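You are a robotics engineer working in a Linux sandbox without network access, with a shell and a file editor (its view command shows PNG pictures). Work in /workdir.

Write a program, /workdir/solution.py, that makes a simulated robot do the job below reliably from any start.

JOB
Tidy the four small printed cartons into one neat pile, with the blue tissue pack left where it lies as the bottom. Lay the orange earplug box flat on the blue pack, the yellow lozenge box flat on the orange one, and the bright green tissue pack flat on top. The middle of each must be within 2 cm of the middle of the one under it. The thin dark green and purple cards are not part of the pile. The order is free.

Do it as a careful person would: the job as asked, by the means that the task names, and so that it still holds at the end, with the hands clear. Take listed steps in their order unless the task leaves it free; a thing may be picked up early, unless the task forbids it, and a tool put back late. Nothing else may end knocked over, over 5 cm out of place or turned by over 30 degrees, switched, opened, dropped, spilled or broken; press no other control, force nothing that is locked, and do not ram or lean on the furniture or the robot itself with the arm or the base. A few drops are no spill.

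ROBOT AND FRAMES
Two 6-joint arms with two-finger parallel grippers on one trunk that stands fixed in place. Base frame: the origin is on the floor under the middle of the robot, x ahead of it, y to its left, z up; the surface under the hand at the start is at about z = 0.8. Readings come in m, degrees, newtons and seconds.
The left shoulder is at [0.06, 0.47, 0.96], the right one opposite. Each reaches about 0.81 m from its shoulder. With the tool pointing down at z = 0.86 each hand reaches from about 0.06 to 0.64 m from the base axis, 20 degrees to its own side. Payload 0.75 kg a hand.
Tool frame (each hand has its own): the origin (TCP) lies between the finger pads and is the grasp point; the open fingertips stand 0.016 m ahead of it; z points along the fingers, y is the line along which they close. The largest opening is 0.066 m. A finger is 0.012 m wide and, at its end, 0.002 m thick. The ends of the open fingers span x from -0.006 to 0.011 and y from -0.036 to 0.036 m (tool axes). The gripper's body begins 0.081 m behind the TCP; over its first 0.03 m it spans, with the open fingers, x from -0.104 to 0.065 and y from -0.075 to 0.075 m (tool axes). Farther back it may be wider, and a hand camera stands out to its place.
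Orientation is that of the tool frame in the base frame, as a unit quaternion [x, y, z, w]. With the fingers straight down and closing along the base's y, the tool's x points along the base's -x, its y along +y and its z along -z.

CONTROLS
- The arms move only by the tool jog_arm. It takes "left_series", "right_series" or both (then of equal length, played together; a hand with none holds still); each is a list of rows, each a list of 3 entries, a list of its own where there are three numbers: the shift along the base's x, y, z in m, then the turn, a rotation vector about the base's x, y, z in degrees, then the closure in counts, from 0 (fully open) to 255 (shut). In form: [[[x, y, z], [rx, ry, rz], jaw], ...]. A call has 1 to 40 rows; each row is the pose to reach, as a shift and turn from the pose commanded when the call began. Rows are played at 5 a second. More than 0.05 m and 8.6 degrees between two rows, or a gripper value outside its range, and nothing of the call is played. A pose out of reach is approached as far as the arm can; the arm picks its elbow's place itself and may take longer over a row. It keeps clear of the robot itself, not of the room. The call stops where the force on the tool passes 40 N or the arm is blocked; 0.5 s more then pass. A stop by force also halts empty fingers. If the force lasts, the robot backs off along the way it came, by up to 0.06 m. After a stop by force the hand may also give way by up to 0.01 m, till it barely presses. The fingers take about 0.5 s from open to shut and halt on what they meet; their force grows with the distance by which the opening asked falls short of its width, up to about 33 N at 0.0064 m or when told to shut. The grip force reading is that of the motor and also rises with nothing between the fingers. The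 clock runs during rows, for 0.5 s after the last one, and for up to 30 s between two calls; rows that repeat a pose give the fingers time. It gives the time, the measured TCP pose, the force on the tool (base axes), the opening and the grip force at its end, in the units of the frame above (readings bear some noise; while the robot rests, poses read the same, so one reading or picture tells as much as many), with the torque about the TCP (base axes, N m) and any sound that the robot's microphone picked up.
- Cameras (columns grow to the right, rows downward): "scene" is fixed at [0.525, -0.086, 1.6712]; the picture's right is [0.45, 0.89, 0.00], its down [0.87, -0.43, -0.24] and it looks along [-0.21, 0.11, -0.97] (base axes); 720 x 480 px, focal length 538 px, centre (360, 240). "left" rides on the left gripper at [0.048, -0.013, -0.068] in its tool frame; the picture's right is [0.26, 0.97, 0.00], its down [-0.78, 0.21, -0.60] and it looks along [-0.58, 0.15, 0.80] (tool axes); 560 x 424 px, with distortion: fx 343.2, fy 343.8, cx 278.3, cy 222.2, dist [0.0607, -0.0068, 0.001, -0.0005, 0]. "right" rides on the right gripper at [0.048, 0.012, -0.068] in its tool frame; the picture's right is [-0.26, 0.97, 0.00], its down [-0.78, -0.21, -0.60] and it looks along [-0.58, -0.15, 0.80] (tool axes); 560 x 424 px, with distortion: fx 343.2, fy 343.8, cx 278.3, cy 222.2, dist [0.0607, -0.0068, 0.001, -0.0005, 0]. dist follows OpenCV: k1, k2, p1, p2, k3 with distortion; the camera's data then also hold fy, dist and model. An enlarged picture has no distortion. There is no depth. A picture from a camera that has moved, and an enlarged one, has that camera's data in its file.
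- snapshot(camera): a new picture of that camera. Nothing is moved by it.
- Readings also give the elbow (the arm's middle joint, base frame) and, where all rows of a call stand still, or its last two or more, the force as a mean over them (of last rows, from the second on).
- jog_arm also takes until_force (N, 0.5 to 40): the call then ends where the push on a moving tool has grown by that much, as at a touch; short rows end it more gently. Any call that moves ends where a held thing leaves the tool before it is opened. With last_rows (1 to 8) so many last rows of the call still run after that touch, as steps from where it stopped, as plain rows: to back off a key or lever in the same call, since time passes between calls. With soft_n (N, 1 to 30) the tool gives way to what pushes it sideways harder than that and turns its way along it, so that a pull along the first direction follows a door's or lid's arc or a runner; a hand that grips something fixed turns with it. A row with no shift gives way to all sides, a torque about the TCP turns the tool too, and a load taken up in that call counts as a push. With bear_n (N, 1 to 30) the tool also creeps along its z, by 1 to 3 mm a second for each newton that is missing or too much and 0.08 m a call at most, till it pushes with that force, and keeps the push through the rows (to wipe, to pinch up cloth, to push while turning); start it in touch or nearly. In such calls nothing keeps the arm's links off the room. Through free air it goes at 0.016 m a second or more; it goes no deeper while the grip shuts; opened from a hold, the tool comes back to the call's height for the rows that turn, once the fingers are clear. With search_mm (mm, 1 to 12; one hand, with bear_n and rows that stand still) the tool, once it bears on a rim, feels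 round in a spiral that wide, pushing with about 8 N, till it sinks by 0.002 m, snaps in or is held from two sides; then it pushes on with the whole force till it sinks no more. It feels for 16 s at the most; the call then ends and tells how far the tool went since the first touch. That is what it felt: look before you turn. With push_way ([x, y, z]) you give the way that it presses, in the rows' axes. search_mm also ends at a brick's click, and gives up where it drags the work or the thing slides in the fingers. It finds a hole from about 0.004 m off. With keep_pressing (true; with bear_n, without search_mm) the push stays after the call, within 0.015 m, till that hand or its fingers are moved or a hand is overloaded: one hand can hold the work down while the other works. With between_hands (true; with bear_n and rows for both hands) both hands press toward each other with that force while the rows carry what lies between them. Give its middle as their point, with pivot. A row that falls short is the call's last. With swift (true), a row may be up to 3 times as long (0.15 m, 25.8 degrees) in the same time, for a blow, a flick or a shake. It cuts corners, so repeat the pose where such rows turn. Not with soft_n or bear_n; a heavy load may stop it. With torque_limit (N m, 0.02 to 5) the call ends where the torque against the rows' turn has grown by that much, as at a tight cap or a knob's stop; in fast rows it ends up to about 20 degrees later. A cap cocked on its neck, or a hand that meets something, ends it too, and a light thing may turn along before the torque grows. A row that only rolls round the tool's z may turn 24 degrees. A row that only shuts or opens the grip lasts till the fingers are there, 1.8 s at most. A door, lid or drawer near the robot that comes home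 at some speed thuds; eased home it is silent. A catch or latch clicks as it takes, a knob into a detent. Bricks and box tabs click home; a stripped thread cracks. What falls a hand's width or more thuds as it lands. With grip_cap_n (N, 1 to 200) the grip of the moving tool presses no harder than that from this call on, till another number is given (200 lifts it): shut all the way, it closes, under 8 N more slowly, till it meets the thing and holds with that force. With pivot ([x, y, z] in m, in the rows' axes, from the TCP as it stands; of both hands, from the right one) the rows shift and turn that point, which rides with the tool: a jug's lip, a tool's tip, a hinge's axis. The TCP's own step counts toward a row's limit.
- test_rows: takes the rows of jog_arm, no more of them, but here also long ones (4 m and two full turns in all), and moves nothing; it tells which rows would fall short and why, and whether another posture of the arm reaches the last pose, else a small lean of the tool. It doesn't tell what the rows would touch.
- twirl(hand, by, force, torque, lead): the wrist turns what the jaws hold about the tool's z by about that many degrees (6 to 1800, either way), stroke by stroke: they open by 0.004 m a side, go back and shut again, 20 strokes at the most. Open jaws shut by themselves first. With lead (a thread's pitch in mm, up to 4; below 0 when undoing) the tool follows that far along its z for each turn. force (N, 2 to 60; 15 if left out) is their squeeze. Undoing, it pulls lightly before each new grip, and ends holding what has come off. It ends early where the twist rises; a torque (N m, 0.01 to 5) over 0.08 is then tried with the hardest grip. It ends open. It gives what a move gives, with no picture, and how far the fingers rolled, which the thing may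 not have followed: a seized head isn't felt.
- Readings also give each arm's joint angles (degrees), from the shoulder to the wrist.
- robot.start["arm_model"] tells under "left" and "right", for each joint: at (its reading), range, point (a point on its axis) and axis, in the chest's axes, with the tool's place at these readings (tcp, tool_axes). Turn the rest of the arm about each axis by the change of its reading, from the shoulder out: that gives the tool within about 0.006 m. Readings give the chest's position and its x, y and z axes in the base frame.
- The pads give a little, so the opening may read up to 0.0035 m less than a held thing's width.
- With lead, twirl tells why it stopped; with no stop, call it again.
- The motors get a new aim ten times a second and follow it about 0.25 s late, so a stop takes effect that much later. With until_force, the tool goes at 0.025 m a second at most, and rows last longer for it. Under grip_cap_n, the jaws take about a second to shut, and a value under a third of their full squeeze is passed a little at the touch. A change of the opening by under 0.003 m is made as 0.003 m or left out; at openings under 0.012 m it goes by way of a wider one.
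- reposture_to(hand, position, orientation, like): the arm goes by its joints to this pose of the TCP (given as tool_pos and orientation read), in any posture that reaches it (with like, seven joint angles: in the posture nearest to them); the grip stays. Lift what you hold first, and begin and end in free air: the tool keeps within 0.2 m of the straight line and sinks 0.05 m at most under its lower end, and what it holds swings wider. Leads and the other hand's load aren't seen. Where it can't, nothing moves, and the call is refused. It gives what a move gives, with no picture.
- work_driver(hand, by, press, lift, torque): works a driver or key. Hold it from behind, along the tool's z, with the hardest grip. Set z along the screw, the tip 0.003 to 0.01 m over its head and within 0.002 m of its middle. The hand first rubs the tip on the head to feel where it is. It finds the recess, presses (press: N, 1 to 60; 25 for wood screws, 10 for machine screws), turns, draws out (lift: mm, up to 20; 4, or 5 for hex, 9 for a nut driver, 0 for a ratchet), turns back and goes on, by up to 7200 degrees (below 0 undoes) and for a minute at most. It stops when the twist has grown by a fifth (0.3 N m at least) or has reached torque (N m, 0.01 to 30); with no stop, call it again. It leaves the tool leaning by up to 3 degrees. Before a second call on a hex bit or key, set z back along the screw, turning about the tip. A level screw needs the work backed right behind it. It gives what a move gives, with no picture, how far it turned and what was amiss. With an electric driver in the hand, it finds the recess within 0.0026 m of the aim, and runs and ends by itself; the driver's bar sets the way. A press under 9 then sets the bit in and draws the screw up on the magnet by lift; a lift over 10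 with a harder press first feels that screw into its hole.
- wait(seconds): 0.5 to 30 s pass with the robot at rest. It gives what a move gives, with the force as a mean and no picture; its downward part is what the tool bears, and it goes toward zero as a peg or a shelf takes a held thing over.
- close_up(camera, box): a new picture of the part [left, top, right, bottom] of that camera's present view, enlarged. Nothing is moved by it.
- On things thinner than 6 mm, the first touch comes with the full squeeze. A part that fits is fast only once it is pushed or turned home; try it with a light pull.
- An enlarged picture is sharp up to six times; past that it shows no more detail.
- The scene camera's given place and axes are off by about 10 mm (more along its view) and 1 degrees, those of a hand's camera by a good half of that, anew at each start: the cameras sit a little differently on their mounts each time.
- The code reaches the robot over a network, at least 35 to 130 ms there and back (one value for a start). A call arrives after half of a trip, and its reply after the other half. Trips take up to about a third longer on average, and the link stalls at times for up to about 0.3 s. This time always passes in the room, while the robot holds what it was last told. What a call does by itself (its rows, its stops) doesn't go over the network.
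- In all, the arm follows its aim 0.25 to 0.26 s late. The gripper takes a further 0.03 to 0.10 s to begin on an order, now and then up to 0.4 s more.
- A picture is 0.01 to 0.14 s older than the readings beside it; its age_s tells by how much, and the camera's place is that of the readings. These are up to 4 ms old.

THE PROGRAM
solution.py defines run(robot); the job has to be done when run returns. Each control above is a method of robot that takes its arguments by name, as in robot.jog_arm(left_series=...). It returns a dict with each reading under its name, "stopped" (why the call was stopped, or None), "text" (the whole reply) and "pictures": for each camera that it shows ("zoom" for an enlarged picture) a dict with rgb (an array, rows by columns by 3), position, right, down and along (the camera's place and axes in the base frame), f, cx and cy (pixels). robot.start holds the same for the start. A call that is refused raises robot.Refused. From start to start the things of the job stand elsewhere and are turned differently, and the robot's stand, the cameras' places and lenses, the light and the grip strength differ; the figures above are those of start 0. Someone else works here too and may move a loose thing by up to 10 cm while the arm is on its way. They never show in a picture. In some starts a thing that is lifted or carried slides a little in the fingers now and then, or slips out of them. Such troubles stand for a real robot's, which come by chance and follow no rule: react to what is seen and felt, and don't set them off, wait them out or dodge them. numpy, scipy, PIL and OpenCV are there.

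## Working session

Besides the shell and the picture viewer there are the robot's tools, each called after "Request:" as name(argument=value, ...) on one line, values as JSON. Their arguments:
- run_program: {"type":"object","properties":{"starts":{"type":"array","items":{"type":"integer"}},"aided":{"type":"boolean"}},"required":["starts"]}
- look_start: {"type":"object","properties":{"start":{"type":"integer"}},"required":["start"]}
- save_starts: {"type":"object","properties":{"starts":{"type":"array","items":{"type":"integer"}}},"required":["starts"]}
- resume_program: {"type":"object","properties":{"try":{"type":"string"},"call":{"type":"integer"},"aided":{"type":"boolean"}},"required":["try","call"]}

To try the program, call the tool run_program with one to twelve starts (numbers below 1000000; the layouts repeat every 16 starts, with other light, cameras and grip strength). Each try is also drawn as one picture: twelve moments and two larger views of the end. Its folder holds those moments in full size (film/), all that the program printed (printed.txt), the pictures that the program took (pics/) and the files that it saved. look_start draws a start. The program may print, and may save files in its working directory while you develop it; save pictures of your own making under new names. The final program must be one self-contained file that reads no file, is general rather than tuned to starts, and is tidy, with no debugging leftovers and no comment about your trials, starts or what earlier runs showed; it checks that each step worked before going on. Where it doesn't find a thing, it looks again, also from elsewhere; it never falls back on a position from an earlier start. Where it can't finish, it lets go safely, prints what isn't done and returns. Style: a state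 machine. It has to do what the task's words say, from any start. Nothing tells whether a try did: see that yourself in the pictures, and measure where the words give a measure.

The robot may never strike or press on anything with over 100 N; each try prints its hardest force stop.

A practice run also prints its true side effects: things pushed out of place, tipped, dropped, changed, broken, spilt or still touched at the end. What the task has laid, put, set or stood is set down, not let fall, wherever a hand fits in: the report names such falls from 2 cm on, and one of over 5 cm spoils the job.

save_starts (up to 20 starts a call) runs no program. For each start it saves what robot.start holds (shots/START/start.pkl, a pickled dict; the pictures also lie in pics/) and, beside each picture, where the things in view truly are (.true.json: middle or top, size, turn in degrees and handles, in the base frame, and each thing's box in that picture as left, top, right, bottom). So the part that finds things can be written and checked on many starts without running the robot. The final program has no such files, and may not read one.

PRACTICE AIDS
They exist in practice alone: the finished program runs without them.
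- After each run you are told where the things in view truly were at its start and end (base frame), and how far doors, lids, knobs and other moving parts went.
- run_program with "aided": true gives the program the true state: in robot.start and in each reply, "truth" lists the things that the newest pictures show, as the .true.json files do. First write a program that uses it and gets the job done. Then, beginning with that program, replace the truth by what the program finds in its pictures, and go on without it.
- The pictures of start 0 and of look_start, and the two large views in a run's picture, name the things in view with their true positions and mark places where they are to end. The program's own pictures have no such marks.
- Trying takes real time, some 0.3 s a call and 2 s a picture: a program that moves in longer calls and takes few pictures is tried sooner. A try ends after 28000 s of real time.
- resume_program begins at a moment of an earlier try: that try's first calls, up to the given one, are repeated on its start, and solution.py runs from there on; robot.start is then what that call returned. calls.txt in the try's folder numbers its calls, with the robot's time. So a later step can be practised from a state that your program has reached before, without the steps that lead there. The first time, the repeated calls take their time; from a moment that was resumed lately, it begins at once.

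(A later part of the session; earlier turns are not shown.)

Request:
resume_program(try="033_start2010", call=179, aided=true)

```text
start 2010: the program ran to its end; ended at 232 s after 5 calls; force stops 1, the hardest at 40 N; side effects: none; picture: runs/034_start2010/film.png
truly, at the start (base frame, m): earplug box middle [0.415, -0.107, 0.812], turned 90.0 degrees; tissue pack middle [0.479, 0.009, 0.812], turned -163.0 degrees; lozenge box middle [0.27, 0.112, 0.812], turned 90.0 degrees; tissue pack middle [0.363, -0.175, 0.812], turned 90.0 degrees; calculator times key middle [0.355, 0.279, 0.824], slid to -0.0 (shut 0.0, open 0.002); calculator minus key middle [0.323, 0.279, 0.824], slid to -0.0 (shut 0.0, open 0.002); calculator divide key middle [0.387, 0.279, 0.824], slid to -0.0 (shut 0.0, open 0.002); calculator plus key middle [0.291, 0.279, 0.824], slid to -0.0 (shut 0.0, open 0.002); arcade game left button middle [0.335, -0.37, 0.882], slid to -0.0 (shut 0.0, open 0.003); calculator six key middle [0.355, 0.313, 0.824], slid to -0.0 (shut 0.0, open 0.002); calculator three key middle [0.323, 0.313, 0.824], slid to -0.0 (shut 0.0, open 0.002); calculator nine key middle [0.387, 0.313, 0.824], slid to -0.0 (shut 0.0, open 0.002); calculator equals key middle [0.291, 0.313, 0.824], slid to -0.0 (shut 0.0, open 0.002); arcade game right button middle [0.335, -0.415, 0.882], slid to -0.0 (shut 0.0, open 0.003); calculator middle [0.37, 0.33, 0.811], turned -90.0 degrees; calculator five key middle [0.355, 0.347, 0.824], slid to -0.0 (shut 0.0, open 0.002)
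truly, at the end (base frame, m): earplug box middle [0.472, 0.008, 0.837], turned -162.0 degrees; tissue pack middle [0.479, 0.009, 0.812], turned -163.0 degrees; lozenge box middle [0.477, 0.014, 0.862], turned -164.0 degrees; tissue pack middle [0.472, 0.014, 0.887], turned -161.0 degrees; calculator divide key middle [0.387, 0.279, 0.824], slid to -0.0 (shut 0.0, open 0.002); calculator times key middle [0.355, 0.279, 0.824], slid to -0.0 (shut 0.0, open 0.002); calculator minus key middle [0.323, 0.279, 0.824], slid to -0.0 (shut 0.0, open 0.002); calculator plus key middle [0.291, 0.279, 0.824], slid to -0.0 (shut 0.0, open 0.002); calculator middle [0.37, 0.33, 0.811], turned -90.0 degrees; calculator three key middle [0.323, 0.313, 0.824], slid to -0.0 (shut 0.0, open 0.002); calculator equals key middle [0.291, 0.313, 0.824], slid to -0.0 (shut 0.0, open 0.002); calculator two key middle [0.323, 0.347, 0.824], slid to -0.0 (shut 0.0, open 0.002); calculator seven key middle [0.387, 0.381, 0.824], slid to -0.0 (shut 0.0, open 0.002); calculator zero key middle [0.291, 0.347, 0.824], slid to -0.0 (shut 0.0, open 0.002); calculator clear key middle [0.291, 0.381, 0.824], slid to -0.0 (shut 0.0, open 0.002); arcade game left button middle [0.335, -0.37, 0.882], slid to -0.0 (shut 0.0, open 0.003)
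truly, parts that move: calculator times key slides from 0 (shut) to 2 (open) mm: -0 at the start, -0 to -0 on the way, -0 at the end; calculator minus key slides from 0 (shut) to 2 (open) mm: -0 at the start, -0 to -0 on the way, -0 at the end; calculator divide key slides from 0 (shut) to 2 (open) mm: -0 at the start, -0 to -0 on the way, -0 at the end; calculator plus key slides from 0 (shut) to 2 (open) mm: -0 at the start, -0 to -0 on the way, -0 at the end; arcade game left button slides from 0 (shut) to 3 (open) mm: -0 at the start, -0 to -0 on the way, -0 at the end; calculator six key slides from 0 (shut) to 2 (open) mm: -0 at the start, -0 to -0 on the way, -0 at the end; calculator three key slides from 0 (shut) to 2 (open) mm: -0 at the start, -0 to -0 on the way, -0 at the end; calculator nine key slides from 0 (shut) to 2 (open) mm: -0 at the start, -0 to -0 on the way, -0 at the end
earplug box [0.472, 0.008, 0.837] -162.0 0
tissue pack [0.479, 0.009, 0.812] -163.0 0
lozenge box [0.477, 0.014, 0.862] -164.0 0
tissue pack [0.472, 0.014, 0.887] -161.0 0
```

```bash
cd /workdir; cp my/final_solution.py solution.py; md5sum solution.py runs/032_start2000/solution.py runs/033_start2015/solution.py; tail -3 solution.py
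```

```text
fecc580988d74e20659843ae9baa35ca  solution.py
fecc580988d74e20659843ae9baa35ca  runs/032_start2000/solution.py
fecc580988d74e20659843ae9baa35ca  runs/033_start2015/solution.py

def run(robot):
    Job(robot).run()
```

```bash
cd /workdir; md5sum solution.py runs/033_start2015/solution.py; python -c "import ast;ast.parse(open('solution.py').read());print('parses')"; grep -nE "print\(" solution.py | grep -v read_print; echo ---; grep -niE "trial|start [0-9]|earlier run|debug|truth|pickle|open\(|layout" solution.py; echo ---; cat runs/03[23]_start20*/printed.txt | grep -c "held thing left"; grep -l "held thing left" runs/03[23]_start20*/printed.txt; grep -c "pile is complete" runs/03[23]_start20*/printed.txt | grep -c ":1"
```

```text
fecc580988d74e20659843ae9baa35ca  solution.py
fecc580988d74e20659843ae9baa35ca  runs/033_start2015/solution.py
parses
1321:                print(f"{state.name}: {trouble}")
1393:            print(f"The pile is complete; its cartons lie {', '.join(offsets)} mm off each other's middles.")
1398:            print("There is no good way to go on.")
1490:        print("Not done: " + ", ".join(f"the {name} carton isn't on the pile" for name in self._todo()) + ".")
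---
---
4
runs/032_start2001/printed.txt
runs/033_start2009/printed.txt
16
```

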